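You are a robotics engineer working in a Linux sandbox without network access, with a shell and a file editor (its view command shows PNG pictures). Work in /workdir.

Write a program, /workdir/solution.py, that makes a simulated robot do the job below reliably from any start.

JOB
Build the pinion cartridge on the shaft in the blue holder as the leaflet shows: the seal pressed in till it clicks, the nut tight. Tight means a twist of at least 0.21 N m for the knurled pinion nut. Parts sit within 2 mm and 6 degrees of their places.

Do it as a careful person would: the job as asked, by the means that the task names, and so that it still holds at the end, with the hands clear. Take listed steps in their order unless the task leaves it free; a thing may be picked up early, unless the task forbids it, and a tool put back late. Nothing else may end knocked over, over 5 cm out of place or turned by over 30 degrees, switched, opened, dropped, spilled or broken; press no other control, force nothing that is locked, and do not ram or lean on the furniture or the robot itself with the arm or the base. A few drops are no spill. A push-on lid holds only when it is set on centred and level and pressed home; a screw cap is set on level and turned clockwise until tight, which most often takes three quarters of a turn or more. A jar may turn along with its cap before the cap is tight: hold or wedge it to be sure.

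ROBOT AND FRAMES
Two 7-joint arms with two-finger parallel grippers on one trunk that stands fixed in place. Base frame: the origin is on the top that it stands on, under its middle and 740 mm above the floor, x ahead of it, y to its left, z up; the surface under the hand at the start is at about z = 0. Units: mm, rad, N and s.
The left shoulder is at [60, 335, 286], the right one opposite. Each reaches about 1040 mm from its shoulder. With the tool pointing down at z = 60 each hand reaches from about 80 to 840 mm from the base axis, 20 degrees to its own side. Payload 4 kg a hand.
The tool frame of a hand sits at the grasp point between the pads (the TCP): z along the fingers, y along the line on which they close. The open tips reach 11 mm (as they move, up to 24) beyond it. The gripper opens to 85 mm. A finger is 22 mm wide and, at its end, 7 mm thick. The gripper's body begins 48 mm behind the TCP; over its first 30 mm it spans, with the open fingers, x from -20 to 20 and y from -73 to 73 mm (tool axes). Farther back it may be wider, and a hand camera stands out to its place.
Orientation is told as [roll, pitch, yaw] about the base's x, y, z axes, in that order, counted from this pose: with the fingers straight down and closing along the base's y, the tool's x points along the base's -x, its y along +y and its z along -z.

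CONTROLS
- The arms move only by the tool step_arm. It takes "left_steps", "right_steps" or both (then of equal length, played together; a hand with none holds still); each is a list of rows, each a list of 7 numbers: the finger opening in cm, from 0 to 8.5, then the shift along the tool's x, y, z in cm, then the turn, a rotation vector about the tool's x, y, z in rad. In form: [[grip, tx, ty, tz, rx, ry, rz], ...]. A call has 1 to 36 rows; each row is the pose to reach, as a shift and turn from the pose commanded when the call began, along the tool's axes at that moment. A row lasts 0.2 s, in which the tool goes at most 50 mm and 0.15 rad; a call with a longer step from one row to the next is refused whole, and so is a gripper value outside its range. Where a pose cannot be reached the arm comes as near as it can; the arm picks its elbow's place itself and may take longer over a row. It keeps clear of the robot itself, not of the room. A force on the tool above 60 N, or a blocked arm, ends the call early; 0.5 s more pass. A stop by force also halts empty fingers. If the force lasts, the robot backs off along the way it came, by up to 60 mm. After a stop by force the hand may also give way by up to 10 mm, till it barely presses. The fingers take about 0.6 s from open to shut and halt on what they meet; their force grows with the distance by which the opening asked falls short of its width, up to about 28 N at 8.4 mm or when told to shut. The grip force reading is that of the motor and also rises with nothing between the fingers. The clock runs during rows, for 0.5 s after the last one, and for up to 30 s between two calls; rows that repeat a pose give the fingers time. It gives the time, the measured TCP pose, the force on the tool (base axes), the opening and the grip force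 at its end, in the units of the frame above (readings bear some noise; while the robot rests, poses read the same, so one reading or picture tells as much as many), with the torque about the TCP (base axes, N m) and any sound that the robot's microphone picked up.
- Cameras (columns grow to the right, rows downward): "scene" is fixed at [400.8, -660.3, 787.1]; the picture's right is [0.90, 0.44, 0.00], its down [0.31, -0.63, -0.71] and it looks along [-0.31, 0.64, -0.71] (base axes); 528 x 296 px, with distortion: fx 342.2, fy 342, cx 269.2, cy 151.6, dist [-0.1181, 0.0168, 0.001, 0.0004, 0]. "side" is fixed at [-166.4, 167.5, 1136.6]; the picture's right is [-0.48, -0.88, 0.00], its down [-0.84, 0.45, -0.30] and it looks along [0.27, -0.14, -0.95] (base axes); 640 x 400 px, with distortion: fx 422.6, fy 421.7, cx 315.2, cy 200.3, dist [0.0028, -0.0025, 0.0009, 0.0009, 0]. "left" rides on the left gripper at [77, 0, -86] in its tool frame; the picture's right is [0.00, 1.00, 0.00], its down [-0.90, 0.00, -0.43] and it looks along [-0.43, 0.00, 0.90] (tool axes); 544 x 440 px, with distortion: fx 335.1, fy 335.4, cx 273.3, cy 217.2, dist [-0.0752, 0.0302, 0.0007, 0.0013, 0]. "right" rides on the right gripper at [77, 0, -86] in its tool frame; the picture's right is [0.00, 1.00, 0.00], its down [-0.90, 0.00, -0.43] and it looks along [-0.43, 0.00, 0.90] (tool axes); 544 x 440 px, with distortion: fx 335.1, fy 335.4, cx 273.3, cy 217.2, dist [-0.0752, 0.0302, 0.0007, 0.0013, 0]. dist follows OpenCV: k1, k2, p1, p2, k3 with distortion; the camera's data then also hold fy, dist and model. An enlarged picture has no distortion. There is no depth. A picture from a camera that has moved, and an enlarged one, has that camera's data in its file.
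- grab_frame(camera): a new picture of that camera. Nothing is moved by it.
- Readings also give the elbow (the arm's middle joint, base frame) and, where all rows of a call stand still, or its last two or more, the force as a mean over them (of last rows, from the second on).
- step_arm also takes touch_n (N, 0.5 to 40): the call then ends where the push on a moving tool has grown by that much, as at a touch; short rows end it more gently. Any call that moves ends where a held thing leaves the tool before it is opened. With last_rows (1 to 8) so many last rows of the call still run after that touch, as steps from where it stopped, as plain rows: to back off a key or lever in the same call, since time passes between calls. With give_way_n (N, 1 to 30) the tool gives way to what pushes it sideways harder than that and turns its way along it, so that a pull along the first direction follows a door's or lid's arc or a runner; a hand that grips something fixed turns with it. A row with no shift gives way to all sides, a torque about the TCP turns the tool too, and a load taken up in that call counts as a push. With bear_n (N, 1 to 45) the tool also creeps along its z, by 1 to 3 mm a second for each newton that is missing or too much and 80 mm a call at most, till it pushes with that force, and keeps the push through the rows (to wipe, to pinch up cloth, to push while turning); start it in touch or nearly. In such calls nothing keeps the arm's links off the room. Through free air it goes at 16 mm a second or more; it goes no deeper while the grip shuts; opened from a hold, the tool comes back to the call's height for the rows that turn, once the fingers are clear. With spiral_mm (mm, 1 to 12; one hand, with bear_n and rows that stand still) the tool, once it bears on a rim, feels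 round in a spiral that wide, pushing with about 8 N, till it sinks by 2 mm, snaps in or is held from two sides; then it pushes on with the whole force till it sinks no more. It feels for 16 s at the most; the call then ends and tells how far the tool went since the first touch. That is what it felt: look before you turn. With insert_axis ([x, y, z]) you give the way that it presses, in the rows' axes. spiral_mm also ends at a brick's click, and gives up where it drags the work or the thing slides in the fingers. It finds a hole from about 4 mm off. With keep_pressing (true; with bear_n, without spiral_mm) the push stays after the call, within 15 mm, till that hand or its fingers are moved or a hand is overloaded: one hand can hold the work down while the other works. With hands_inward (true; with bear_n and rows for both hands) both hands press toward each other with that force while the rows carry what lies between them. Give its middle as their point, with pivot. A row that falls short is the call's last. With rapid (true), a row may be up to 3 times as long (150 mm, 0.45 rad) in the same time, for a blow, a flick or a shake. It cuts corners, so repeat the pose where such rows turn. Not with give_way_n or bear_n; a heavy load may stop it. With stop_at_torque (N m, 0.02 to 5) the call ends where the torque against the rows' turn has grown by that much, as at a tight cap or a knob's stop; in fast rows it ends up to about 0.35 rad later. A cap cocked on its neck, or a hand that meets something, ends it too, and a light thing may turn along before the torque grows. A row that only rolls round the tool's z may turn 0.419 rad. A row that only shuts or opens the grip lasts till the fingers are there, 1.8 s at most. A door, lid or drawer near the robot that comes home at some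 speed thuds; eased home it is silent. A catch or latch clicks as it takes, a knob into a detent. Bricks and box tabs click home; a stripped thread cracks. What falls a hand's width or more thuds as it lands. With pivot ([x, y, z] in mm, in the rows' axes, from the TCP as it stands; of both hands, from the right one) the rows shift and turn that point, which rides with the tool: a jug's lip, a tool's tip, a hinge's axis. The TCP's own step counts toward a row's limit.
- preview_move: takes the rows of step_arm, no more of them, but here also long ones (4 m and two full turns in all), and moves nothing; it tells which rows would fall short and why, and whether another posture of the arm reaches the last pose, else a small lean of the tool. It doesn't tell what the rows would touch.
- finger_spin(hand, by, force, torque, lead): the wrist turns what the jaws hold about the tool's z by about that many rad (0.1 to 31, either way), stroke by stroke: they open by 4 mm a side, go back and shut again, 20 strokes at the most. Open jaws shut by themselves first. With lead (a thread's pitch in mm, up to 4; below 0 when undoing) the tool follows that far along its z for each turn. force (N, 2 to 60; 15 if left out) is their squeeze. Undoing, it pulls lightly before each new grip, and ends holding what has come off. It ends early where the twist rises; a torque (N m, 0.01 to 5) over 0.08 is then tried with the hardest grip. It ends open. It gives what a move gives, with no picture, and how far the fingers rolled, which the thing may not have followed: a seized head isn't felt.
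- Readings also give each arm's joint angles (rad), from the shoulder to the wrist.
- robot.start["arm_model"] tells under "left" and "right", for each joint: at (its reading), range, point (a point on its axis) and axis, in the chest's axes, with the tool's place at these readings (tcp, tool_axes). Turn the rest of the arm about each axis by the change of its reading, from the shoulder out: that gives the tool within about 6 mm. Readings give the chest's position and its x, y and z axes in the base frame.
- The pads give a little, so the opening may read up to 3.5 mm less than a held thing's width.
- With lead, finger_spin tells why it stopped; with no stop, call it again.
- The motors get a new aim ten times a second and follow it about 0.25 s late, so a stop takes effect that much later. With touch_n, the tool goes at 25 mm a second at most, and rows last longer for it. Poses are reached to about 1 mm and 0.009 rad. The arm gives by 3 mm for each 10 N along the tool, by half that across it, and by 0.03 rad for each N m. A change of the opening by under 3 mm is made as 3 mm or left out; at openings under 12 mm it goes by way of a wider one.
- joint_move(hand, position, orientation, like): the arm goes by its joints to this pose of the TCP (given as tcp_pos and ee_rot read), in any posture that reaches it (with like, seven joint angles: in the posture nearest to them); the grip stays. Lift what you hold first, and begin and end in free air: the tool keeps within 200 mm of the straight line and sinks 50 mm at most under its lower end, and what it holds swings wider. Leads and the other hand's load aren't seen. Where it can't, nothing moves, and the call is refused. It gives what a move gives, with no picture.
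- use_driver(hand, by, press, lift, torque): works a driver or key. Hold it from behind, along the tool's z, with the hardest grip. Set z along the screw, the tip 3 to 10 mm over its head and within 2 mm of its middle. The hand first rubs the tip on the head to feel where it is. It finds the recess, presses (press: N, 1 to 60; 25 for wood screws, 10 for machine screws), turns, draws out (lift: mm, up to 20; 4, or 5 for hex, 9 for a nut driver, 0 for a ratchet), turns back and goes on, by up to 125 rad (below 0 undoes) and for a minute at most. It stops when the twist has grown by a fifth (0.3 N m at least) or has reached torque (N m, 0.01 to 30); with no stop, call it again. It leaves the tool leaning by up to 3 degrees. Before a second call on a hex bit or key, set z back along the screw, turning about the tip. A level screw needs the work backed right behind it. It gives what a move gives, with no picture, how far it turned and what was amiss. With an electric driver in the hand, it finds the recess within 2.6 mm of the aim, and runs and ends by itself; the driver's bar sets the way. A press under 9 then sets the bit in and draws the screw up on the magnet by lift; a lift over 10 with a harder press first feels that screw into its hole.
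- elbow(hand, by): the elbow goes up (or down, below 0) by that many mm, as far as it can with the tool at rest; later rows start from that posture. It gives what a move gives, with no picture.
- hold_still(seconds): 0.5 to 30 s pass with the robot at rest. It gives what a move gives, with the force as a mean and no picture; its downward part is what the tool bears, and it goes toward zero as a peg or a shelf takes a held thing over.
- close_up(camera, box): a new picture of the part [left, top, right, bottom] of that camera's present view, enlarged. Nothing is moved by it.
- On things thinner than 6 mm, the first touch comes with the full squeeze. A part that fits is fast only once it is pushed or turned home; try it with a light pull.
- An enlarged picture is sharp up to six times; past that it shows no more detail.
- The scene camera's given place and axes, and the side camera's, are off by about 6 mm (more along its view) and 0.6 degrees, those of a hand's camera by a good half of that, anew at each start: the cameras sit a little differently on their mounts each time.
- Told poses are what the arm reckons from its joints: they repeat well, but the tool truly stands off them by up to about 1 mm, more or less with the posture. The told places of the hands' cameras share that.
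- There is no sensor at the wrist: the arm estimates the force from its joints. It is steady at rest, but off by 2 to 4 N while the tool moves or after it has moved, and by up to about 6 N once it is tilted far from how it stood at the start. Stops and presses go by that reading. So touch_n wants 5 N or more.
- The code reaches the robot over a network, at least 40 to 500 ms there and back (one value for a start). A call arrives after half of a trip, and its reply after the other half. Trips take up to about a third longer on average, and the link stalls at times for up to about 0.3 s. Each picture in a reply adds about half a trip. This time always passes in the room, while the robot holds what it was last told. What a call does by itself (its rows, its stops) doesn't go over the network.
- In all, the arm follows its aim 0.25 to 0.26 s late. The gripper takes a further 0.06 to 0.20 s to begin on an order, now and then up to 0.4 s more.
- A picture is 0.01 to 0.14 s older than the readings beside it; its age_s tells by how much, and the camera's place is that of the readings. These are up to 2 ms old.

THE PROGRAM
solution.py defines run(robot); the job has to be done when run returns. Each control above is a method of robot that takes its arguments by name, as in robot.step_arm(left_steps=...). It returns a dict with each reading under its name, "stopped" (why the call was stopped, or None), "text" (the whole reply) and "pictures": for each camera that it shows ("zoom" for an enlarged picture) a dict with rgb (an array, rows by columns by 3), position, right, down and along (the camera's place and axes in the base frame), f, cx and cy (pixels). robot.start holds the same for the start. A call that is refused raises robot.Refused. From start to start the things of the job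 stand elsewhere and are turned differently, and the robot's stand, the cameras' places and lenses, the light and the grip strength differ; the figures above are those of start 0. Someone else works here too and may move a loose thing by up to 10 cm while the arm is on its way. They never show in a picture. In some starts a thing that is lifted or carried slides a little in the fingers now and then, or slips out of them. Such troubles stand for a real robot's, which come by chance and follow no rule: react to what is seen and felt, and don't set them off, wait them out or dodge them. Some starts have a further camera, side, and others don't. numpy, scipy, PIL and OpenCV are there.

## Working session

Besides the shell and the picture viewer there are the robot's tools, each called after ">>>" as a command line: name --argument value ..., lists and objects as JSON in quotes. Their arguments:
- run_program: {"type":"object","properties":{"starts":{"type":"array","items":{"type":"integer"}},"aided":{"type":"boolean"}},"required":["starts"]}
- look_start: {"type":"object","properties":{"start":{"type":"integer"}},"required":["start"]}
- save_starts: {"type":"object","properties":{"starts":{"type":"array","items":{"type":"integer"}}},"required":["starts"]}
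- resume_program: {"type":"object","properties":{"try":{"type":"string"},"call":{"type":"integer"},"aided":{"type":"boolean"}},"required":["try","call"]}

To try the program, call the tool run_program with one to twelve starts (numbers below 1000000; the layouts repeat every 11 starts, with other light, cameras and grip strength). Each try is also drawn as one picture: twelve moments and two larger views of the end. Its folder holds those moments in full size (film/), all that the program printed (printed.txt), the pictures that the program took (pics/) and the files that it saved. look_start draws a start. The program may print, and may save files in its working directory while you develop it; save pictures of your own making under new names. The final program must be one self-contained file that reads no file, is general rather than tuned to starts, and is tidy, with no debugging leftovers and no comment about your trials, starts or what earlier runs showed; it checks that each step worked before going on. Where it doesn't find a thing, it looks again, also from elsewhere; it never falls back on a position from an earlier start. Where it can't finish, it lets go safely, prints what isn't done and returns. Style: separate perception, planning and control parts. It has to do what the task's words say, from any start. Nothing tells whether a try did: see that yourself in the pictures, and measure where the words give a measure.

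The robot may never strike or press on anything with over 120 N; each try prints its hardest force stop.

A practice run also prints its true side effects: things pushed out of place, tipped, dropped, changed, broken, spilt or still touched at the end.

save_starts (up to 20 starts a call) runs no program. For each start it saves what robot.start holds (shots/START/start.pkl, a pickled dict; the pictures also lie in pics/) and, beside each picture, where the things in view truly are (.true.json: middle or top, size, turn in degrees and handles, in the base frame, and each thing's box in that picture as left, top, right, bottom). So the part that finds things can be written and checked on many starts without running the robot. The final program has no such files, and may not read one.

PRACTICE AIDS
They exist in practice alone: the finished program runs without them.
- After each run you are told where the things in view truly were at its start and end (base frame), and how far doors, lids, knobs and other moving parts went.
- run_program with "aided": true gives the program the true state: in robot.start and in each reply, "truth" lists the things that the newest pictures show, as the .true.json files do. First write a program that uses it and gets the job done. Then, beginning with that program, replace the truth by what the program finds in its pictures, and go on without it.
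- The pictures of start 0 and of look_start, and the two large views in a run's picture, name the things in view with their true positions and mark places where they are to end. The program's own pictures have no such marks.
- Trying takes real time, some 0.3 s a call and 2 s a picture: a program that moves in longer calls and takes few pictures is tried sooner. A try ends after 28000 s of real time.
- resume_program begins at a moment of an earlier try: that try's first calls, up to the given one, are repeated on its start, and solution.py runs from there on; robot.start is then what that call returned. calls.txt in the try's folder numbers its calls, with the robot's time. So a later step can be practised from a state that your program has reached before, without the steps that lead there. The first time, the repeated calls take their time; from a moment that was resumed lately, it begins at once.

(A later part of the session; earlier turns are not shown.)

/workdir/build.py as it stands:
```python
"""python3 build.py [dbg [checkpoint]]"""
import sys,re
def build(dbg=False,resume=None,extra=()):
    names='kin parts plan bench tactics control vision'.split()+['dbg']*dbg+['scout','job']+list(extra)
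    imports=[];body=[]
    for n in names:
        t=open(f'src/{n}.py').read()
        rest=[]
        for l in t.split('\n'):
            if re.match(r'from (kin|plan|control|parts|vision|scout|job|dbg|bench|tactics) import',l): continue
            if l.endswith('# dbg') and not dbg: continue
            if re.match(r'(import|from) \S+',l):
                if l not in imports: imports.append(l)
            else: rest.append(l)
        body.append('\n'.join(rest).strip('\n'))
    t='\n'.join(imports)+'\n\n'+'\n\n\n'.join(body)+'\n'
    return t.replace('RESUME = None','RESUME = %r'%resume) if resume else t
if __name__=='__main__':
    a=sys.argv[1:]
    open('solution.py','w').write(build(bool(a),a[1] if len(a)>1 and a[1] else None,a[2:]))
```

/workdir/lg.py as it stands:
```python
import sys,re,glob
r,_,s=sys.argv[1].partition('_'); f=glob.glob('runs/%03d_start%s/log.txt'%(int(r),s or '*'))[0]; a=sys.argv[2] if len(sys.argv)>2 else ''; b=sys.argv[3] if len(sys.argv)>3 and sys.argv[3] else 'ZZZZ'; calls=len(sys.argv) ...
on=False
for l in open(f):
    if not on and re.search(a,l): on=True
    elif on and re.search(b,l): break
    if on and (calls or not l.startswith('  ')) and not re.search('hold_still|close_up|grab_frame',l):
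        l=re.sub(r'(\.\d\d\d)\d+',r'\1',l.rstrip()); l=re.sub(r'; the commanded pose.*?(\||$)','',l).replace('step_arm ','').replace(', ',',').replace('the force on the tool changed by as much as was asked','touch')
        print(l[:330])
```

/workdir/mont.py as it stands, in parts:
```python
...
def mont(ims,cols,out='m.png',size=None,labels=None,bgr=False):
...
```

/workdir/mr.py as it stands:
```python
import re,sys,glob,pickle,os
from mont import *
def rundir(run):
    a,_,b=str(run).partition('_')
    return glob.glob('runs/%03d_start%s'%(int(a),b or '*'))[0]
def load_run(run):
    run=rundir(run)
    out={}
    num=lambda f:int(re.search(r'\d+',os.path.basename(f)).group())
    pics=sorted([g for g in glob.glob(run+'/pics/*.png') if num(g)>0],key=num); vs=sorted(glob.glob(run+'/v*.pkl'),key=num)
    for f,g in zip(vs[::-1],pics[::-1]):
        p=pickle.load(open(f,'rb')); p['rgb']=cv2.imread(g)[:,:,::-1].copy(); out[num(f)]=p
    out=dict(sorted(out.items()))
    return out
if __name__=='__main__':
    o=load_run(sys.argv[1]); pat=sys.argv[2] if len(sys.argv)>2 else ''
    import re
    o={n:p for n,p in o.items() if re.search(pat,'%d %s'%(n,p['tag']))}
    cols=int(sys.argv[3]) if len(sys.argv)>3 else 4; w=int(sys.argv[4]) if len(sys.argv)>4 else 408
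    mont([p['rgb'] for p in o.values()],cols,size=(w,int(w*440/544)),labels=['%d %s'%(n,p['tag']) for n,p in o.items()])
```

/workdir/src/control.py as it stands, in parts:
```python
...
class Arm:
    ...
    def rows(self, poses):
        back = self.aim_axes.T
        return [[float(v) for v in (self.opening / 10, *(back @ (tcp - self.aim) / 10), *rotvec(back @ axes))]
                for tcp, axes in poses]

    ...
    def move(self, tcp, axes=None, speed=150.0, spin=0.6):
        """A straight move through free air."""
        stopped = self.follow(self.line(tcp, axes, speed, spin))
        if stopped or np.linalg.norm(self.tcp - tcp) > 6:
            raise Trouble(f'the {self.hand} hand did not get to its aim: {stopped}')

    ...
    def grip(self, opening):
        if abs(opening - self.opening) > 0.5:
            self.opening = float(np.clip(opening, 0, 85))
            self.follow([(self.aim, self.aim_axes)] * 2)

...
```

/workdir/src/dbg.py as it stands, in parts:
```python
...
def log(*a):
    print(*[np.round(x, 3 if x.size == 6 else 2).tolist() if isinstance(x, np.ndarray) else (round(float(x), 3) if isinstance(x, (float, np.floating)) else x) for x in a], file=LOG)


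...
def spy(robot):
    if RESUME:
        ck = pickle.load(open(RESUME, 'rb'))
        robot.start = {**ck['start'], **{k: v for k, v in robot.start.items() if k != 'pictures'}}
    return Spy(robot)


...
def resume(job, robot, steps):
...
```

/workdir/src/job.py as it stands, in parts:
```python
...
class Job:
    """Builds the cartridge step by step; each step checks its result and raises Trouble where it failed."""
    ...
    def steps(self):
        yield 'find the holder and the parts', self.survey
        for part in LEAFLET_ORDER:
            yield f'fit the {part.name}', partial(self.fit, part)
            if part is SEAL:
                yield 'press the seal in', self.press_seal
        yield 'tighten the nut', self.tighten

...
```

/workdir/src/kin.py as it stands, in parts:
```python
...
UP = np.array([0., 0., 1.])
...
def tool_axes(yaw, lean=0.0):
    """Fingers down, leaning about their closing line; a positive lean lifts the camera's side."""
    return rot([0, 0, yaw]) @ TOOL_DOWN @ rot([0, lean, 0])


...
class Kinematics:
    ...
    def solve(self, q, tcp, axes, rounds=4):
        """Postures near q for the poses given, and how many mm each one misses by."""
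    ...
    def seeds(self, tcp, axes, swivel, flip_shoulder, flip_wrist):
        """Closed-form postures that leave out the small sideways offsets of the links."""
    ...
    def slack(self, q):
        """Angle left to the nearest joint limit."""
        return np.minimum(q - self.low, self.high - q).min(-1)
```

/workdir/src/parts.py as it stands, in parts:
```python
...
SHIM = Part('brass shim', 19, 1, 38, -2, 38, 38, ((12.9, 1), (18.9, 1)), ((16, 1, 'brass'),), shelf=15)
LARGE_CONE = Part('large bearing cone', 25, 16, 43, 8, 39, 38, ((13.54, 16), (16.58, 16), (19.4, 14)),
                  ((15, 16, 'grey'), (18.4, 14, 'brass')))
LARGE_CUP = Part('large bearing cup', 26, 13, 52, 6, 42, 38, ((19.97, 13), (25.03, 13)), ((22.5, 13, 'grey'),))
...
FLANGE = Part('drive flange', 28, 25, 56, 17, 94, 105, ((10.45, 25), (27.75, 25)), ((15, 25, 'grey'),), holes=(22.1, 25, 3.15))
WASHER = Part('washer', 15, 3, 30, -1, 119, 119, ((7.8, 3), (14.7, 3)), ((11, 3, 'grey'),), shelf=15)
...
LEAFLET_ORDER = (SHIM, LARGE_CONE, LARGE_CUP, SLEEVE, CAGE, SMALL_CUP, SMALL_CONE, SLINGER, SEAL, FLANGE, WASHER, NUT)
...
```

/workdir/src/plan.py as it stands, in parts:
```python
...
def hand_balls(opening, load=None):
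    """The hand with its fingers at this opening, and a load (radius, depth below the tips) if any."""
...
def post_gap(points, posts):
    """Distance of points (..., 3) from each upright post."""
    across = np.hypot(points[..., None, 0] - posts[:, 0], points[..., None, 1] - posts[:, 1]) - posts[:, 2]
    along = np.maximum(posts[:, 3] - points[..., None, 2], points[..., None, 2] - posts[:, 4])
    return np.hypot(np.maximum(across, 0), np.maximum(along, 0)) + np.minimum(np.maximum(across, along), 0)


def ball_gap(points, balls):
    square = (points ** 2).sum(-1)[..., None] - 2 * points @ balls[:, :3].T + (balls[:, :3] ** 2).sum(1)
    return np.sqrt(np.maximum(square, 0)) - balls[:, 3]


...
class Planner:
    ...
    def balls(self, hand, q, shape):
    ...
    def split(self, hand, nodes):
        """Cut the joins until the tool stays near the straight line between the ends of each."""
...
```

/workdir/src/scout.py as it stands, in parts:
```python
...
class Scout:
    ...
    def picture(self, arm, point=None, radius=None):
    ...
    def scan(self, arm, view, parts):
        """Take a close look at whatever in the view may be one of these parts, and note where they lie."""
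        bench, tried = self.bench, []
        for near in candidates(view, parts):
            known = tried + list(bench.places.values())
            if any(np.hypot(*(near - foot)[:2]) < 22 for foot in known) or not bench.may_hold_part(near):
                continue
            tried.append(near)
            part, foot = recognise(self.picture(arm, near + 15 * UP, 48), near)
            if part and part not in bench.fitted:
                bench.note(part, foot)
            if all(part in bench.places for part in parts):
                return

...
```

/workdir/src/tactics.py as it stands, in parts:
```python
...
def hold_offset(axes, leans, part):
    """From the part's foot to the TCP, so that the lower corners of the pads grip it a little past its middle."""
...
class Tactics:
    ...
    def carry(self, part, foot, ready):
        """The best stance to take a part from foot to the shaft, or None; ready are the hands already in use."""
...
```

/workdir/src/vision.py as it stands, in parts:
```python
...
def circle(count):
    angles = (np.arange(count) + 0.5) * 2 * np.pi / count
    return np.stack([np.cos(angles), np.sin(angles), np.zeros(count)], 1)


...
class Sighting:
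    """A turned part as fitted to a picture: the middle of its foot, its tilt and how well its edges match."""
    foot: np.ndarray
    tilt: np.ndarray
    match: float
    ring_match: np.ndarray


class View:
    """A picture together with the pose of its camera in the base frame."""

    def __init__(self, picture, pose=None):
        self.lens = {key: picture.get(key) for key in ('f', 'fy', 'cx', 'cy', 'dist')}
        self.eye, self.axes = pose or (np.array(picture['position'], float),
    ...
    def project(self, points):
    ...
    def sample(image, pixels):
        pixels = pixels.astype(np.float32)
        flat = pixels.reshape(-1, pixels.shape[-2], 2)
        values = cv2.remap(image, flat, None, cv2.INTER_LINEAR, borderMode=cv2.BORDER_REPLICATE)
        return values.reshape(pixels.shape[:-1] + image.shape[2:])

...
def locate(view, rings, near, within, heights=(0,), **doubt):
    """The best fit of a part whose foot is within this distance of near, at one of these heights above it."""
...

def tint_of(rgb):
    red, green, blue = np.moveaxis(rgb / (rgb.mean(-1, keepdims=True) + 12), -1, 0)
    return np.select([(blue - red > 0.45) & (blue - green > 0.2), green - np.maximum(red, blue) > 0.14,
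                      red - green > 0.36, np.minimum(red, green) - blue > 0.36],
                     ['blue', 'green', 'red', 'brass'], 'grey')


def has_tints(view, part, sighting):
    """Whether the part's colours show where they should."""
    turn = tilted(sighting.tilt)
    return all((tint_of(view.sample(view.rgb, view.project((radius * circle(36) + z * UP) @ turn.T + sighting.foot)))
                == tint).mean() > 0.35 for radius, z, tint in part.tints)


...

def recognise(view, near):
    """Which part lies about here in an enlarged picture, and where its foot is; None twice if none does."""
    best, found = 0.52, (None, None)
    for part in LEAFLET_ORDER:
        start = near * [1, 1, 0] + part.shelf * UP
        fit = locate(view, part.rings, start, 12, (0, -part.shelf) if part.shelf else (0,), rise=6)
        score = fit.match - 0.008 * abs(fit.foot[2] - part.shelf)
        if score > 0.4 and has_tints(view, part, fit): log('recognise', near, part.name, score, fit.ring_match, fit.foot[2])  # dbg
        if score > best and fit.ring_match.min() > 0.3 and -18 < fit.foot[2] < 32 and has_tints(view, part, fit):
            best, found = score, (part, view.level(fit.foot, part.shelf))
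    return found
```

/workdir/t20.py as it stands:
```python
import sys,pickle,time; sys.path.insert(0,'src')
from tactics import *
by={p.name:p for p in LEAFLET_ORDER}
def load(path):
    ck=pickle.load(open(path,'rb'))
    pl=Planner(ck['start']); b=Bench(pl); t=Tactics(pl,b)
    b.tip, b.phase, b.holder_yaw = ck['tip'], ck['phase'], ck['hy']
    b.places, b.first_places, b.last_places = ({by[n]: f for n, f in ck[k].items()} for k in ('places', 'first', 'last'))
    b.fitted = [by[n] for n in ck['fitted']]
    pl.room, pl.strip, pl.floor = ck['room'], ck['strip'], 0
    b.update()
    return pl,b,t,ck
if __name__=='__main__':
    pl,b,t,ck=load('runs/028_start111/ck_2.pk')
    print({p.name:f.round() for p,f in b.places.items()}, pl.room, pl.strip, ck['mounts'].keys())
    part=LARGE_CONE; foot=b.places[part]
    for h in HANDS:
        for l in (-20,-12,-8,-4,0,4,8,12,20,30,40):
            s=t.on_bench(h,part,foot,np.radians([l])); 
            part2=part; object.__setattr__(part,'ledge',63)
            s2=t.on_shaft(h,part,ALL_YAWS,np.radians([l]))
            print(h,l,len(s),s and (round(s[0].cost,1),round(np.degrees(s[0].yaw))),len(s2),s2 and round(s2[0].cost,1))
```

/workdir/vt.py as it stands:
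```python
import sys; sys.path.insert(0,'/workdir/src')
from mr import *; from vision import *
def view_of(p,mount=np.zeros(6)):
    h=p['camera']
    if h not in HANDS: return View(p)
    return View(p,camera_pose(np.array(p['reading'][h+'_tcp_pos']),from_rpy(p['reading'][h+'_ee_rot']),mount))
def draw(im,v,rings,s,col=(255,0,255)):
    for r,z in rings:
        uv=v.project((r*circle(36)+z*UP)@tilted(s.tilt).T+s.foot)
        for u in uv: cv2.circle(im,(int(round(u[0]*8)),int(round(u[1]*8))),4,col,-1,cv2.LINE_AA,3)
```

>>> run_program --starts '[112,116,120]' --aided true

```text
start 112: the program ran to its end; ended at 422 s after 377 calls; force stops 0; side effects: none; picture: runs/033_start112/film.png
truly, at the start (base frame, mm): brass depth shim middle [223.0, -292.0, 16.0], turned 81.0 degrees; large bearing cone middle [250.0, -22.0, 8.0], turned 69.0 degrees; large bearing cup middle [138.0, -144.0, 7.0], turned 74.0 degrees; black spacer sleeve middle [52.0, -219.0, 11.0], turned 116.0 degrees; red bearing cage middle [-5.0, -131.0, 30.0], turned 99.0 degrees; small bearing cup middle [113.0, 74.0, 6.0], turned 93.0 degrees; small bearing cone middle [163.0, 234.0, 8.0], turned 112.0 degrees; black oil slinger middle [233.0, -230.0, 16.0], turned 81.0 degrees; splined drive flange middle [-16.0, 129.0, 13.0], turned 100.0 degrees; pinion washer middle [241.0, -173.0, 17.0], turned 81.0 degrees; green oil seal middle [222.0, 143.0, 6.0], turned 98.0 degrees; knurled pinion nut middle [315.0, 121.0, 8.0], turned 66.0 degrees
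truly, at the end (base frame, mm): brass depth shim middle [223.0, -292.0, 16.0], turned 81.0 degrees; large bearing cone middle [250.0, -7.0, 8.0], turned 79.0 degrees; large bearing cup middle [138.0, -144.0, 7.0], turned 74.0 degrees; black spacer sleeve middle [52.0, -219.0, 11.0], turned 116.0 degrees; red bearing cage middle [-5.0, -131.0, 30.0], turned 99.0 degrees; small bearing cup middle [113.0, 74.0, 6.0], turned 93.0 degrees; small bearing cone middle [163.0, 234.0, 8.0], turned 112.0 degrees; black oil slinger middle [233.0, -230.0, 16.0], turned 81.0 degrees; splined drive flange middle [-16.0, 129.0, 13.0], turned 100.0 degrees; pinion washer middle [241.0, -173.0, 17.0], turned 81.0 degrees; green oil seal middle [222.0, 143.0, 6.0], turned 98.0 degrees; knurled pinion nut middle [315.0, 121.0, 8.0], turned 66.0 degrees; pinion shaft middle [120.0, -20.0, 70.0], turned 90.0 degrees; shim board middle [233.0, -230.0, 8.0], turned 81.0 degrees; pinion leaflet middle [-196.0, 39.0, 133.0], turned 83.0 degrees

start 116: the program ran to its end; ended at 519 s after 390 calls; force stops 0; side effects: none; picture: runs/033_start116/film.png
truly, at the start (base frame, mm): brass depth shim middle [274.0, -258.0, 16.0], turned 82.0 degrees; large bearing cone middle [175.0, -83.0, 8.0], turned 83.0 degrees; large bearing cup middle [193.0, -181.0, 7.0], turned 99.0 degrees; black spacer sleeve middle [12.0, -257.0, 11.0], turned 80.0 degrees; red bearing cage middle [58.0, -151.0, 30.0], turned 73.0 degrees; small bearing cup middle [236.0, 33.0, 6.0], turned 104.0 degrees; small bearing cone middle [165.0, 270.0, 8.0], turned 104.0 degrees; black oil slinger middle [283.0, -196.0, 16.0], turned 82.0 degrees; splined drive flange middle [75.0,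 185.0, 13.0], turned 90.0 degrees; pinion washer middle [291.0, -139.0, 17.0], turned 82.0 degrees; green oil seal middle [188.0, 194.0, 6.0], turned 86.0 degrees; knurled pinion nut middle [152.0, 333.0, 8.0], turned 86.0 degrees; shim board middle [283.0, -196.0, 8.0], turned 82.0 degrees
truly, at the end (base frame, mm): brass depth shim middle [274.0, -258.0, 16.0], turned 82.0 degrees; large bearing cone middle [170.0, -83.0, 8.0], turned 82.0 degrees; large bearing cup middle [193.0, -181.0, 7.0], turned 99.0 degrees; black spacer sleeve middle [12.0, -257.0, 11.0], turned 80.0 degrees; red bearing cage middle [58.0, -151.0, 30.0], turned 73.0 degrees; small bearing cup middle [236.0, 33.0, 6.0], turned 104.0 degrees; small bearing cone middle [165.0, 270.0, 8.0], turned 104.0 degrees; black oil slinger middle [283.0, -196.0, 16.0], turned 82.0 degrees; splined drive flange middle [75.0, 185.0, 13.0], turned 90.0 degrees; pinion washer middle [291.0, -139.0, 17.0], turned 82.0 degrees; green oil seal middle [188.0, 194.0, 6.0], turned 86.0 degrees; knurled pinion nut middle [152.0, 333.0, 8.0], turned 86.0 degrees; pinion shaft middle [120.0, 30.0, 70.0], turned 90.0 degrees; shim board middle [283.0, -196.0, 8.0], turned 82.0 degrees; pinion leaflet middle [-209.0, -33.0, 133.0], turned 96.0 degrees

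start 120: the program ran to its end; ended at 476 s after 388 calls; force stops 0; side effects: none; picture: runs/033_start120/film.png
truly, at the start (base frame, mm): brass depth shim middle [319.0, -270.0, 16.0], turned 73.0 degrees; large bearing cone middle [190.0, -173.0, 8.0], turned 84.0 degrees; large bearing cup middle [225.0, -259.0, 7.0], turned 89.0 degrees; black spacer sleeve middle [316.0, -349.0, 11.0], turned 84.0 degrees; red bearing cage middle [43.0, -132.0, 30.0], turned 74.0 degrees; small bearing cup middle [171.0, 142.0, 6.0], turned 92.0 degrees; small bearing cone middle [85.0, 226.0, 8.0], turned 60.0 degrees; black oil slinger middle [336.0, -211.0, 16.0], turned 73.0 degrees; splined drive flange middle [21.0, 126.0, 13.0], turned 103.0 degrees; pinion washer middle [353.0, -155.0, 17.0], turned 73.0 degrees; green oil seal middle [341.0, 76.0, 6.0], turned 108.0 degrees; knurled pinion nut middle [271.0, 236.0, 8.0], turned 65.0 degrees; shim board middle [336.0, -211.0, 8.0], turned 73.0 degrees; pinion shaft middle [170.0, -20.0, 70.0], turned 90.0 degrees
truly, at the end (base frame, mm): brass depth shim middle [319.0, -270.0, 16.0], turned 73.0 degrees; large bearing cone middle [175.0, -186.0, 8.0], turned 85.0 degrees; large bearing cup middle [225.0, -259.0, 7.0], turned 89.0 degrees; black spacer sleeve middle [316.0, -349.0, 11.0], turned 84.0 degrees; red bearing cage middle [43.0, -132.0, 30.0], turned 74.0 degrees; small bearing cup middle [171.0, 142.0, 6.0], turned 92.0 degrees; small bearing cone middle [85.0, 226.0, 8.0], turned 60.0 degrees; black oil slinger middle [336.0, -211.0, 16.0], turned 73.0 degrees; splined drive flange middle [21.0, 126.0, 13.0], turned 103.0 degrees; pinion washer middle [353.0, -155.0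, 17.0], turned 73.0 degrees; green oil seal middle [341.0, 76.0, 6.0], turned 108.0 degrees; knurled pinion nut middle [271.0, 236.0, 8.0], turned 65.0 degrees; shim board middle [336.0, -211.0, 8.0], turned 73.0 degrees; pinion shaft middle [170.0, -20.0, 70.0], turned 90.0 degrees; pinion leaflet middle [-170.0, -41.0, 133.0], turned 86.0 degrees
```

```bash
cd /workdir && (for s in 112 116 120; do python3 lg.py 33_$s | grep TRY | sed "s/^TRY/$s/"; done) | sort -k2,4 -s | awk '{k=$2" "$4; if(k!=p) printf "\n%s: ",k; p=k; s=""; for(i=6;i<=NF;i++){ if($i=="w")s=s" "$(i+1); if($i=="lift"||$i=="shake")s=s">"$(i+1); if($i=="FAILED")s=s" X"$(NF)}; printf "%s |",s}'
```

```text
-20 5:  42.8>42.8>42.8 | 42.4>42.4>42.4 | 43.2>25.2 Xfingers | 42.8>42.8>42.4 | 42.8>42.8>42.8 | 42.9>42.9>42.9 | 42.9>42.9>42.9 | 42.9>42.9>42.9 | 42.9>42.9>42.9 | 42.9>42.9>42.9 | 43.2>42.0>42.0 | 42.8>42.8>42.8 | 42.8>42.8>42.8 | 42.8>42.8>42.8 | 42.8>42.8>42.8 |
12 4.5:  42.8>42.0>42.0 | 42.8>42.8>42.8 | 42.8>42.8>42.8 | 42.8>42.4>42.4 | 42.4>41.6>41.6 | 43.3>43.3>43.3 | 42.9>42.9>42.9 | 43.3>43.3>43.3 | 43.3>43.3>43.3 | 43.3>43.3>43.3 | 42.8>42.8>42.8 | 43.2>43.2>43.2 | 43.2>43.2>43.2 | 42.8>42.8>42.8 | 42.8>42.8>42.8 |
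20 7:  42.0>40.8>40.8 | 42.0>42.0>42.0 | 41.6 Xfingers | 42.0>39.6>39.6 | 41.6>41.6>41.6 | 41.4>41.4>41.4 | 42.2>42.2>42.2 | 42.2>42.2>42.2 | 42.2>42.2>42.2 | 42.2>42.2 Xfingers | 41.6>41.6>41.6 | 41.6>40.8>40.8 | 41.6>41.6>41.6 | 42.0>40.8>40.8 | 42.0>42.0>42.0 |
20 5.5:  42.4>42.4>42.4 | 42.4>41.6>41.6 | 42.4>42.4>42.4 | 42.4>42.4>42.4 | 42.4>42.4>42.4 | 42.5>42.5>42.5 | 42.5>42.5 Xfingers | 42.5>42.5>42.5 | 42.9>42.9>42.9 | 42.5>42.5>42.5 | 42.4>42.4>42.4 | 42.4>42.4>42.4 | 42.4>42.4>42.4 | 42.4>41.6>41.6 | 42.8>42.8>42.8 |
28 6:  42.4>25.6 Xfingers | 42.4 Xfingers | 42.4 Xfingers | 42.8>42.8>42.4 | 42.4 Xfingers | 42.5>42.2>42.2 | 42.5>42.5>42.5 | 42.5>42.5>42.5 | 42.9>42.9>42.9 | 42.5>42.5>42.5 | 42.0 Xfingers | 42.4>42.4>42.4 | 42.0 Xfingers | 42.4>39.6>39.6 | 42.8>42.8>42.8 |
8 4:  43.2>42.4>42.4 | 43.6>43.6>43.2 | 43.2>43.2>43.2 | 43.2>43.2>43.2 | 42.8>42.8>42.4 | 43.3>43.3>43.3 | 42.9>42.9>42.9 | 43.3>43.3>43.3 | 42.9>42.9>42.9 | 43.3>43.3>43.3 | 42.8>42.8 Xfingers | 43.2>43.2>43.2 | 43.6>43.6>43.6 | 43.2>43.2>41.6 | 43.2>42.4>42.4 |
```

```bash
cd /workdir && cat > src/exp10.py <<'E'
def run(robot):
    robot = spy(robot)
    job = Job(robot)
    resume(job, robot, list(job.steps()))
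    bench, part, pl = job.bench, LARGE_CONE, job.planner
    arm = job.arms['left']
    for key, v in dict(width=43, hold=4.5, bite=1.5).items():
        object.__setattr__(part, key, v)
    arm.grip(57)
    foot = bench.places[part]
    log('right', pl.posture['right'])
    arm.move(np.array([260., -380, 230]))
    col = pl.fixed_posts[-1:]
    for lean in (-30, -20, -12, 0, 12, 20, 30):
        for yaw in range(-180, 180, 30):
            axes = tool_axes(np.radians(yaw), np.radians(lean))
            tcp = foot + hold_offset(axes, np.radians(lean), part)
            kin = pl.arms['left']
            q = kin.seeds(np.array([tcp] * 2), np.array([axes] * 2), np.zeros(2), np.zeros(2), np.array([0, 1]))
            q, miss = kin.solve(q, tcp, axes, 8)
            ok = (miss < 0.5) & (kin.slack(q) > 0.02)
            if not ok.any():
                continue
            q = q[ok][:1]
            c, r = pl.balls('left', q, hand_balls(57))
            g1 = post_gap(c[0], col)[:, 0] - r
            g2 = ball_gap(c[0], np.array([(*pl.arms['right'].shoulder, 58)]))[:, 0] - r
            if min(g1.min(), g2.min()) < -25:
                continue
            r = robot.r.preview_move(left_steps=arm.rows([(tcp + 200 * UP, axes), (tcp + 55 * UP, axes), (tcp, axes)]))
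            log('P', lean, yaw, 'col', round(g1.min()), g1.argmin(), 'sh', round(g2.min()), g2.argmin(), r['text'][:330].replace('\n', ' '))
E
python3 build.py dbg /workdir/runs/028_start111/ck_2.pk exp10
```

```text
(no output)
```

>>> resume_program --try "028_start111" --call 192 --aided true

```text
start 111: the program ran to its end; ended at 352 s after 34 calls; force stops 0; side effects: none; picture: runs/034_start111/film.png
truly, at the start (base frame, mm): brass depth shim middle [33.0, -110.0, 16.0], turned -75.0 degrees; large bearing cone middle [146.0, -348.0, 8.0], turned -88.0 degrees; large bearing cup middle [232.0, -185.0, 7.0], turned -84.0 degrees; black spacer sleeve middle [232.0, -91.0, 11.0], turned -122.0 degrees; red bearing cage middle [251.0, -283.0, 30.0], turned -67.0 degrees; small bearing cup middle [211.0, -522.0, 6.0], turned -83.0 degrees; small bearing cone middle [124.0, -670.0, 8.0], turned -90.0 degrees; black oil slinger middle [49.0, -170.0, 16.0], turned -75.0 degrees; splined drive flange middle [266.0, -608.0, 13.0], turned -117.0 degrees; pinion washer middle [64.0, -226.0, 17.0], turned -75.0 degrees; green oil seal middle [57.0, -519.0, 6.0], turned -118.0 degrees; knurled pinion nut middle [4.0, -652.0, 8.0], turned -91.0 degrees; pinion leaflet middle [506.0, -463.0, 133.0], turned -83.0 degrees; pinion shaft middle [180.0, -430.0, 70.0], turned -90.0 degrees; white tray middle [305.0, 185.0, 13.0], turned -90.0 degrees
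truly, at the end (base frame, mm): brass depth shim middle [180.0, -429.0, 39.0], turned -14.0 degrees; large bearing cone middle [146.0, -348.0, 8.0], turned -88.0 degrees; large bearing cup middle [232.0, -185.0, 7.0], turned -84.0 degrees; black spacer sleeve middle [232.0, -91.0, 11.0], turned -122.0 degrees; red bearing cage middle [251.0, -283.0, 30.0], turned -67.0 degrees; small bearing cup middle [211.0, -522.0, 6.0], turned -83.0 degrees; small bearing cone middle [124.0, -670.0, 8.0], turned -90.0 degrees; black oil slinger middle [48.0, -171.0, 16.0], turned -75.0 degrees; splined drive flange middle [266.0, -608.0, 13.0], turned -117.0 degrees; pinion washer middle [64.0, -227.0, 17.0], turned -75.0 degrees; green oil seal middle [57.0, -519.0, 6.0], turned -118.0 degrees; knurled pinion nut middle [4.0, -652.0, 8.0], turned -91.0 degrees; pinion shaft middle [180.0, -429.0, 70.0], turned -94.0 degrees; pinion leaflet middle [506.0, -463.0, 133.0], turned -83.0 degrees; shim board middle [48.0, -171.0, 8.0], turned -75.0 degrees
```

```bash
cd /workdir && python3 lg.py 34 | cut -c1-330 | head -12
```

```text
right [-0.36,-0.15,-0.01,0.9,0.0,1.9,-2.57]
P -30 -180 col 27 35 sh 104 24 left hand would fall short: row 1,2 (row 1: joint 4 at its end (1 is at the shoulder); short by 39.0 mm and 0.716 rad; another posture of the arm reaches the last pose)
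P -30 -150 col 11 35 sh 97 15 left hand would fall short: row 2,3 (row 2: the arm would meet the robot's body; short by 131.0 mm and 0.0 rad; another posture of the arm reaches the last pose)
P -30 -120 col -4 32 sh 76 14 left hand would fall short: row 1,2,3 (row 1: the arm would meet the other arm; short by 9.0 mm and 0.227 rad; no clear posture reaches the last pose from here)
P -30 -90 col -21 31 sh 43 14 left hand would fall short: row 1,2,3 (row 1: the arm would meet the other arm; short by 57.0 mm and 1.414 rad; no clear posture reaches the last pose from here)
P -20 -180 col 15 24 sh 71 14 left hand would fall short: row 1 (row 1: joint 4 at its end (1 is at the shoulder); short by 13.0 mm and 0.227 rad; another posture of the arm reaches the last pose)
P -20 -150 col 10 35 sh 61 14 left hand would fall short: row 2,3 (row 2: the arm would meet the robot's body; short by 136.0 mm and 0.0 rad; another posture of the arm reaches the last pose)
P -20 -120 col -9 32 sh 42 14 left hand would fall short: row 1,2,3 (row 1: the arm would meet the other arm; short by 12.0 mm and 0.297 rad; no clear posture reaches the last pose from here)
P -20 -90 col -24 31 sh 11 13 left hand would fall short: row 1,2,3 (row 1: the arm would meet the other arm; short by 20.0 mm and 0.506 rad; no clear posture reaches the last pose from here)
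P -12 -180 col 0 24 sh 40 14 left hand would fall short: row 2,3 (row 2: the arm would meet the other arm; short by 134.0 mm and 0.0 rad; no clear posture reaches the last pose from here; it does with the tool turned by [-0.175,0.192,0.035] rad about the base axes)
P -12 -150 col 5 24 sh 33 14 left hand would fall short: row 2,3 (row 2: the arm would meet the robot's body; short by 30.0 mm and 0.0 rad; no clear posture reaches the last pose from here; it does with the tool turned by [-0.14,0.227,0.0] rad about the base axes)
P -12 -120 col -11 32 sh 16 13 left hand would fall short: row 1,2,3 (row 1: the arm would meet the other arm; short by 15.0 mm and 0.384 rad; no clear posture reaches the last pose from here)
```

```bash
cd /workdir && python3 lg.py 34 | sed -E 's/left hand would fall short: //; s/short by [0-9.]+ mm and [0-9.]+ rad; //; s/the arm would meet //; s/another posture of the arm reaches the last pose/YES/; s/no clear posture reaches the last pose from here/NO/; s/; it does with.*//' | cut -c1-130 | tail -n +13; python3 - <<'E'
from t20 import *
pl,b,t,ck=load('runs/028_start111/ck_2.pk')
part=LARGE_CONE
s=t.carry(part,b.places[part],{'left'})
print(np.degrees([s.yaw,s.lean]),s.postures.round(2),s.cost)
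c,r=pl.balls('left',s.postures,hand_balls(57))
print((post_gap(c,pl.fixed_posts[-1:])[...,0]-r).min(1),(post_gap(c,pl.fixed_posts[-1:])[...,0]-r).argmin(1))
E
```

```text
P -12 -90 col -24 31 sh -8 13 row 1,2,3 (row 1: the other arm; NO)
P -12 150 col 1 24 sh 38 11 row 1,2,3 (row 1: joint 4 at its end (1 is at the shoulder); NO
P 0 -180 col -21 24 sh -13 13 row 1,2,3 (row 1: the other arm; NO
P 0 -150 col -8 24 sh -13 13 row 1,2,3 (row 1: the other arm; NO
P 0 -120 col -19 31 sh -13 13 row 1,2,3 (row 1: the other arm; NO)
P 0 -90 col -20 31 sh -13 13 row 1,2,3 (row 1: the other arm; NO)
P 0 60 col -19 25 sh -13 13 row 1,2,3 (row 1: the other arm; NO)
P 0 90 col -20 25 sh -13 13 row 1,2,3 (row 1: the other arm; NO)
P 0 120 col -6 25 sh -13 13 row 1,2,3 (row 1: the other arm; NO)
P 0 150 col -20 24 sh -13 13 row 1,2,3 (row 1: the other arm; NO
P 12 30 col -25 21 sh 30 21 row 1,2,3 (row 1: the other arm; NO
P 12 60 col -16 21 sh 16 13 row 1,2,3 (row 1: the other arm; NO)
P 12 90 col -24 25 sh -8 13 row 1,2,3 (row 1: the other arm; NO)
P 20 0 col -22 22 sh 44 20 row 1,2,3 (row 1: joint 4 at its end (1 is at the shoulder); NO
P 20 30 col -6 21 sh 36 21 row 2,3 (row 2: the robot's body; NO
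P 20 60 col -13 21 sh 32 21 row 1,2,3 (row 1: the other arm; NO)
P 20 90 col -24 25 sh 11 13 row 1,2,3 (row 1: the other arm; NO)
P 30 0 col 1 22 sh 65 20 row 1,2 (row 1: joint 4 at its end (1 is at the shoulder); YES)
P 30 30 col 7 22 sh 54 21 row 2,3 (row 2: the robot's body; YES)
P 30 60 col -4 26 sh 42 21 row 1,2,3 (row 1: the other arm; NO)
P 30 90 col -21 25 sh 32 21 row 1,2,3 (row 1: the other arm; NO)
[50. 30.] [[ 1.23  0.93 -0.    1.29 -0.67  0.76  1.5 ]
 [ 1.22  0.99 -0.03  1.31 -0.7   0.69  1.55]
 [ 1.21  1.01 -0.04  1.31 -0.71  0.67  1.57]] 1.7488684182044212
[7.23163888 7.23163888 7.23163888] [30 30 30]
```

```bash
cd /workdir && python3 lg.py 28_112 'DONE fit the brass' | grep -E "recognise|survey|TROUBLE" | cut -c1-120 | head -30; python3 lg.py 28_116 'DONE fit the brass' 'DONE fit the large' | grep -E "recognise|survey|TROUBLE" | cut -c1-120 | head -24
```

```text
TROUBLE fit the large bearing cone the large bearing cone slipped out of the fingers
survey left [375.19,-27.37,414.19] None
recognise [237.34,-18.79,0.0] large bearing cone 0.966 [0.990,0.990,0.939] -0.9
recognise [237.34,-18.79,0.0] spacer sleeve 0.656 [0.330,0.990] -0.449
recognise [237.34,-18.79,0.0] small bearing cone 0.45 [0.589,0.330] 1.461
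TROUBLE fit the large bearing cone the large bearing cone slipped out of the fingers
survey left [260.78,-2.64,406.37] None
recognise [231.33,-20.33,0.0] large bearing cone 0.937 [1.0,1.0,0.829] -0.475
recognise [231.33,-20.33,0.0] large bearing cup 0.475 [0.689,0.349] -5.36
recognise [231.33,-20.33,0.0] spacer sleeve 0.485 [0.0,1.0] 1.614
TROUBLE fit the large bearing cone the large bearing cone slipped out of the fingers
survey left [213.5,-25.6,384.12] None
recognise [229.14,-26.91,0.0] large bearing cone 0.942 [1.0,0.990,0.839] -0.002
recognise [229.14,-26.91,0.0] large bearing cup 0.839 [0.829,0.990] -9.212
recognise [229.14,-26.91,0.0] spacer sleeve 0.484 [0.0,0.990] 1.619
TROUBLE fit the large bearing cone it is no longer where it was
survey left [334.14,71.63,419.47] None
recognise [255.07,66.65,0.0] large bearing cone 0.963 [1.0,1.0,0.910] -0.429
recognise [255.07,66.65,0.0] large bearing cup 0.435 [0.389,0.569] -5.322
recognise [255.07,66.65,0.0] spacer sleeve 0.487 [0.0,1.0] 1.307
TROUBLE fit the large bearing cone the large bearing cone slipped out of the fingers
survey left [257.7,54.63,391.15] None
recognise [247.97,66.91,0.0] large bearing cone 0.968 [1.0,1.0,0.920] -0.39
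recognise [247.97,66.91,0.0] large bearing cup 0.774 [0.910,0.790] -9.194
recognise [247.97,66.91,0.0] spacer sleeve 0.486 [0.0,1.0] 1.44
TROUBLE fit the large bearing cone the large bearing cone slipped out of the fingers
survey left [326.34,88.23,381.97] None
recognise [240.74,64.01,0.0] large bearing cone 0.97 [0.990,0.990,0.930] -0.539
recognise [240.74,64.01,0.0] large bearing cup 0.469 [0.959,0.129] -9.11
recognise [240.74,64.01,0.0] spacer sleeve 0.493 [0.0,0.990] 0.527
TROUBLE fit the large bearing cone the large bearing cone slipped out of the fingers
survey left [297.9,-44.98,415.08] None
recognise [174.54,-81.85,0.0] large bearing cone 0.962 [0.990,0.980,0.930] -0.909
recognise [174.54,-81.85,0.0] spacer sleeve 0.563 [0.150,0.980] 0.499
recognise [174.54,-81.85,0.0] small bearing cone 0.462 [0.660,0.310] 2.716
TROUBLE fit the large bearing cone the large bearing cone slipped out of the fingers
survey left [189.23,-105.43,393.8] None
recognise [176.42,-83.43,0.0] large bearing cup 0.525 [0.600,0.550] -6.033
recognise [176.42,-83.43,0.0] spacer sleeve 0.484 [0.0,0.990] 1.593
recognise [193.42,-181.43,0.0] large bearing cup 0.988 [1.0,0.990] -0.792
survey left [187.38,-101.88,413.23] None
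recognise [175.65,-82.6,0.0] large bearing cup 0.769 [0.709,0.980] -9.545
recognise [175.65,-82.6,0.0] spacer sleeve 0.483 [0.0,0.990] 1.833
survey left [240.44,-173.78,398.09] None
recognise [193.62,-181.82,0.0] large bearing cup 0.989 [0.990,0.990] -0.497
survey right [140.09,149.79,408.63] None
survey left [144.36,-194.08,411.1] None
recognise [175.47,-83.19,0.0] large bearing cup 0.607 [0.370,0.980] -8.675
recognise [175.47,-83.19,0.0] spacer sleeve 0.483 [0.0,0.990] 1.565
recognise [175.47,-83.19,0.0] small bearing cone 0.403 [0.560,0.300] 2.937
recognise [194.47,-179.19,0.0] large bearing cup 0.989 [1.0,0.990] -0.495
survey right [372.41,42.36,411.16] None
recognise [175.79,-85.27,0.0] large bearing cone 0.867 [0.860,0.949,0.839] -2.094
recognise [175.79,-85.27,0.0] spacer sleeve 0.507 [0.079,0.949] -1.049
```

```bash
cd /workdir && python3 - <<'E'
from vt import *
o=load_run('28_116'); 
ks=[n for n,p in o.items() if p['tag'].startswith('scan') and n>95][:8]
mont([o[k]['rgb'] for k in ks],4,size=(400,324),labels=[str(k) for k in ks])
ck=pickle.load(open('runs/028_start116/ck_2.pk','rb'))
for k in ks:
    p=o[k]; v=view_of(p,ck['mounts'].get(p['camera'],np.zeros(6)))
    f=locate(v,LARGE_CONE.rings,np.array([176,-83,0.]),12,(0,),rise=6)
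    print(k,f.foot.round(1),f.ring_match.round(2),[np.median(v.sample(v.rgb,v.project(r*circle(36)+z*UP+f.foot)),0).round() for r,z,t in LARGE_CONE.tints])
E
```

```text
103 [176.4 -83.8  -0.9] [1.   0.99 0.79] [array([215., 213., 214.], dtype=float32), array([245., 236., 185.], dtype=float32)]
104 [179.5 -91.6   0. ] [0.   0.03 0.  ] [array([251., 244., 240.], dtype=float32), array([177., 167., 153.], dtype=float32)]
108 [176.3 -83.6  -1. ] [1.   0.99 0.86] [array([219., 217., 219.], dtype=float32), array([248., 238., 189.], dtype=float32)]
112 [182.6 -74.2   0. ] [0. 0. 0.] [array([167., 157., 138.], dtype=float32), array([168., 158., 139.], dtype=float32)]
124 [176.  -82.6  -0.3] [0.99 0.99 0.86] [array([232., 230., 233.], dtype=float32), array([255., 255., 197.], dtype=float32)]
125 [177.  -71.8   0. ] [0. 0. 0.] [array([179., 170., 152.], dtype=float32), array([180., 171., 153.], dtype=float32)]
133 [173.7 -86.2  -2.1] [0.86 0.95 0.84] [array([112., 116., 117.], dtype=float32), array([169., 153.,  82.], dtype=float32)]
```

View /workdir/m.png

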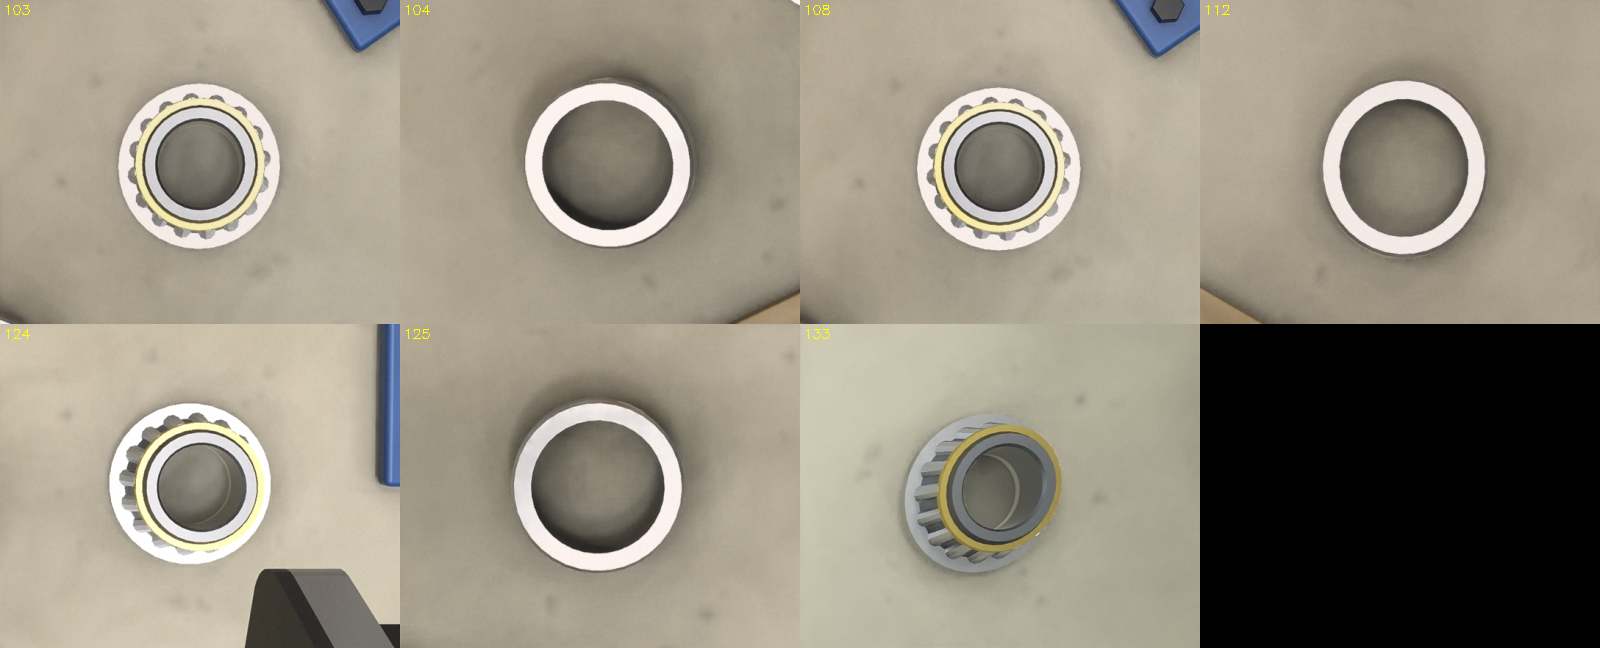

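```bash
cd /workdir && python3 - <<'E'
t=open('src/vision.py').read()
old=t[t.index("def tint_of(rgb):"):t.index("def has_tints")]
new='''def tint_of(rgb):
    red, green, blue = np.moveaxis(rgb / (rgb.mean(-1, keepdims=True) + 12), -1, 0)
    glare = np.interp(rgb.mean(-1), [150, 220], [0, 0.2])
    return np.select([(blue - red > 0.45) & (blue - green > 0.2), green - np.maximum(red, blue) > 0.14,
                      red - green > 0.36, np.minimum(red, green) - blue > 0.36 - glare],
                     ['blue', 'green', 'red', 'brass'], 'grey')


'''
t=t.replace(old,new)
old=t[t.index("def recognise(view, near):"):]
new='''def recognise(view, near):
    """Which part lies about here in an enlarged picture, where its foot is and how sure that is; or None."""
    guesses = []
    for part in LEAFLET_ORDER:
        for level in {part.shelf, 0.0}:
            fit = locate(view, part.rings, np.append(near[:2], level), 12, rise=6)
            score = (fit.score - 0.02 * max(abs(fit.foot[2] - level) - 4, 0) - 0.1 * (level != part.shelf)
                     - 0.35 * (not has_tints(view, part, fit)))
            if score > 0.35: log('recognise', near, part.name, score, fit.ring_match, fit.foot[2])  # dbg
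            guesses.append((part, view.level(fit.foot, level), score))
    best = max(guesses, key=lambda guess: guess[2])
    return best if best[2] > 0.47 else None
'''
t=t.replace(old,new)
t=t.replace('''    ring_match: np.ndarray

''','''    ring_match: np.ndarray

    @property
    def score(self):
        """Like match, but low as soon as one of the edges is missing."""
        return (self.match + self.ring_match.min()) / 2

''',1)
open('src/vision.py','w').write(t)
E
cat > t21.py <<'E'
from vt import *
import vision
from multiprocessing import Pool
NAMES = dict(zip(LEAFLET_ORDER, ['brass depth shim', 'large bearing cone', 'large bearing cup', 'black spacer sleeve', 'red bearing cage', 'small bearing cup', 'small bearing cone', 'black oil slinger', 'green oil seal', 'splined drive flange', 'pinion washer', 'knurled pinion nut']))
def one(run):
    out=[]
    txt=open(rundir(run)+'/log.txt').read()
    for n,p in load_run(run).items():
        if not p['tag'].startswith('scan'): continue
        v=view_of(p); G=[]
        vision.log=lambda _,near,name,score,rm,z: G.append((round(score,2),name))
        c=v.axes[:,2]+v.axes[:,0]*(272-v.lens['cx'])/v.lens['f']+v.axes[:,1]*(220-v.lens['cy'])/v.lens['f']
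        near=v.eye+c*(15-v.eye[2])/c[2]; near[2]=0
        T=[(np.hypot(*(np.array(t['centre'])-near)[:2]),q,t) for t in p['truth'] for q in LEAFLET_ORDER if NAMES[q]==t['name']]
        d,q,t=min(T,key=lambda a:a[0]) if T else (99,None,None)
        if d<45: near[:2]=np.array(t['centre'][:2])+[3,-2]
        else: q=None
        r=recognise(v,near); G.sort(reverse=True)
        out.append((run,n,q and q.name,r and r[0].name,r and round(r[2],2),[g for g in G if not q or g[1]!=q.name][:1],r and q and (round(np.hypot(*(r[1][:2]-t['centre'][:2])),1),r[1][2]-q.shelf)))
    return out
if __name__=='__main__':
    runs=sys.argv[1:]
    res=sum(Pool(4).map(one,runs),[])
    print(len(res))
    for r in res:
        if r[2]!=r[3] or r[2] and (r[4]<0.65 or r[5] and r[4]-r[5][0][0]<0.2 or abs(r[6][1])>1): print(*r)
E
nproc; time python3 t21.py 26_111 26_113 26_116 26_118 27 28_111 28_112 28_113 28_114 28_115 28_116 30
```

```text
2
106
28_113 25 drive flange drive flange 0.52 [] (np.float64(5.9), np.float64(0.0))
28_114 8 large bearing cup large bearing cup 0.57 [] (np.float64(7.1), np.float64(0.0))
28_114 15 drive flange drive flange 0.58 [] (np.float64(9.4), np.float64(0.0))
28_115 12 drive flange drive flange 0.6 [] (np.float64(2.5), np.float64(0.0))
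28_116 5 large bearing cup None None [] None
28_116 10 drive flange drive flange 0.58 [] (np.float64(4.2), np.float64(0.0))
28_116 17 washer washer 0.89 [] (np.float64(2.6), np.float64(-15.000000000000057))
28_116 21 brass shim brass shim 0.84 [] (np.float64(4.2), np.float64(-15.0))
real	0m49.977s
user	1m30.524s
sys	0m1.532s
```

```bash
cd /workdir && python3 - <<'E'
from vt import *
import vision
ims=[];labs=[]
for run,n,part in (('28_116',5,LARGE_CUP),('28_116',17,WASHER),('28_116',21,SHIM),('28_114',8,LARGE_CUP),('28_114',15,FLANGE),('28_113',25,FLANGE)):
    p=load_run(run)[n]; v=view_of(p)
    t=[t for t in p['truth'] if t['name'].endswith(part.name.split()[-1]) and part.name.split()[0] in t['name']][0]
    f=locate(v,part.rings,np.append(t['centre'][:2],part.shelf),12,rise=6)
    print(run,n,t['centre'],f.foot.round(1),f.ring_match.round(2),v.eye.round())
    im=p['rgb'].copy(); draw(im,v,part.rings,f); ims.append(im)
mont(ims,6,size=(270,220))
E
```

```text
28_116 5 [193.0, -181.0, 7.0] [ 195.5 -173.8    2.4] [0.39 0.78] [256.  90. 409.]
28_116 17 [291.0, -139.0, 17.0] [ 291.7 -139.7    4. ] [0.99 0.99] [ 117. -101.  405.]
28_116 21 [274.0, -258.0, 16.0] [ 275.2 -259.6    4.1] [0.96 0.94] [ 117. -101.  405.]
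28_114 8 [246.0, -100.0, 7.0] [ 249.9 -104.7    3.2] [0.55 0.61] [256.  60. 409.]
28_114 15 [228.0, -523.0, 13.0] [ 230.1 -528.7    3.6] [0.54 0.7 ] [ 191. -149.  405.]
28_113 25 [9.0, 193.0, 13.0] [  6.4 188.1   2.1] [0.53 0.74] [195. 111. 351.]
```

View /workdir/m.png

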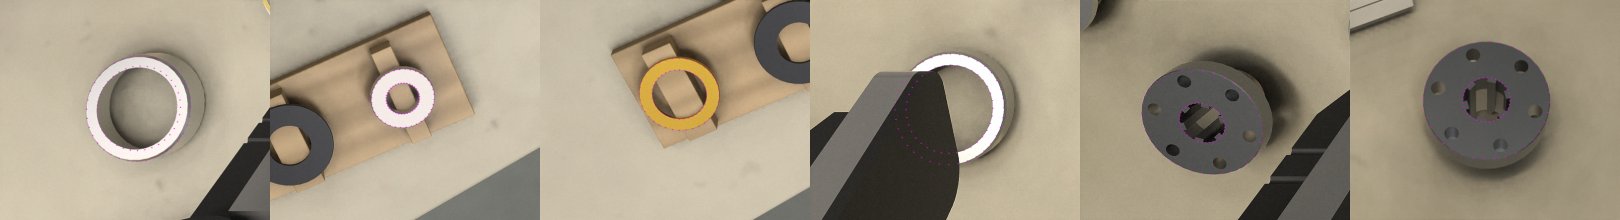

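```bash
cd /workdir && python3 - <<'E'
t=open('src/vision.py').read()
old=t[t.index("def recognise(view, near):"):]
new='''def recognise(view, near):
    """Which part most likely lies about here in an enlarged picture, where its foot is, and how sure that is."""
    guesses = []
    for part in LEAFLET_ORDER:
        fit = locate(view, part.rings, np.append(near[:2], part.shelf), 12, list({0.0, -part.shelf}), rise=6)
        score = (fit.match - 0.008 * abs(fit.foot[2] - part.shelf) - 0.3 * (fit.ring_match.min() < 0.3)
                 - 0.3 * (not has_tints(view, part, fit)))
        if score > 0.45: log('recognise', near, part.name, score, fit.ring_match, fit.foot[2])  # dbg
        guesses.append((part, view.level(fit.foot, part.shelf), score))
    return max(guesses, key=lambda guess: guess[2])
'''
t=t.replace(old,new)
open('src/vision.py','w').write(t)
t=open('src/scout.py').read()
t=t.replace('''            part, foot = recognise(self.picture(arm, near + 15 * UP, 48), near)
            if part and part not in bench.fitted:
''','''            part, foot, score = recognise(self.picture(arm, near + 15 * UP, 48), near)
            if score > (0.85 if part in bench.places else 0.52) and part not in bench.fitted:
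''')
open('src/scout.py','w').write(t)
E
sed -i 's/r=recognise(v,near); G/r=recognise(v,near); r=r if r[2]>0.52 else None; G/' t21.py; python3 t21.py 26_111 26_113 26_116 26_118 27 28_111 28_112 28_113 28_114 28_115 28_116 30
```

```text
106
28_113 25 drive flange drive flange 0.58 [] (np.float64(5.9), np.float64(0.0))
28_114 8 large bearing cup large bearing cup 0.56 [] (np.float64(7.1), np.float64(0.0))
28_114 15 drive flange drive flange 0.6 [] (np.float64(9.4), np.float64(0.0))
28_115 12 drive flange drive flange 0.63 [] (np.float64(2.5), np.float64(0.0))
28_116 5 large bearing cup large bearing cup 0.53 [] (np.float64(5.8), np.float64(0.0))
```

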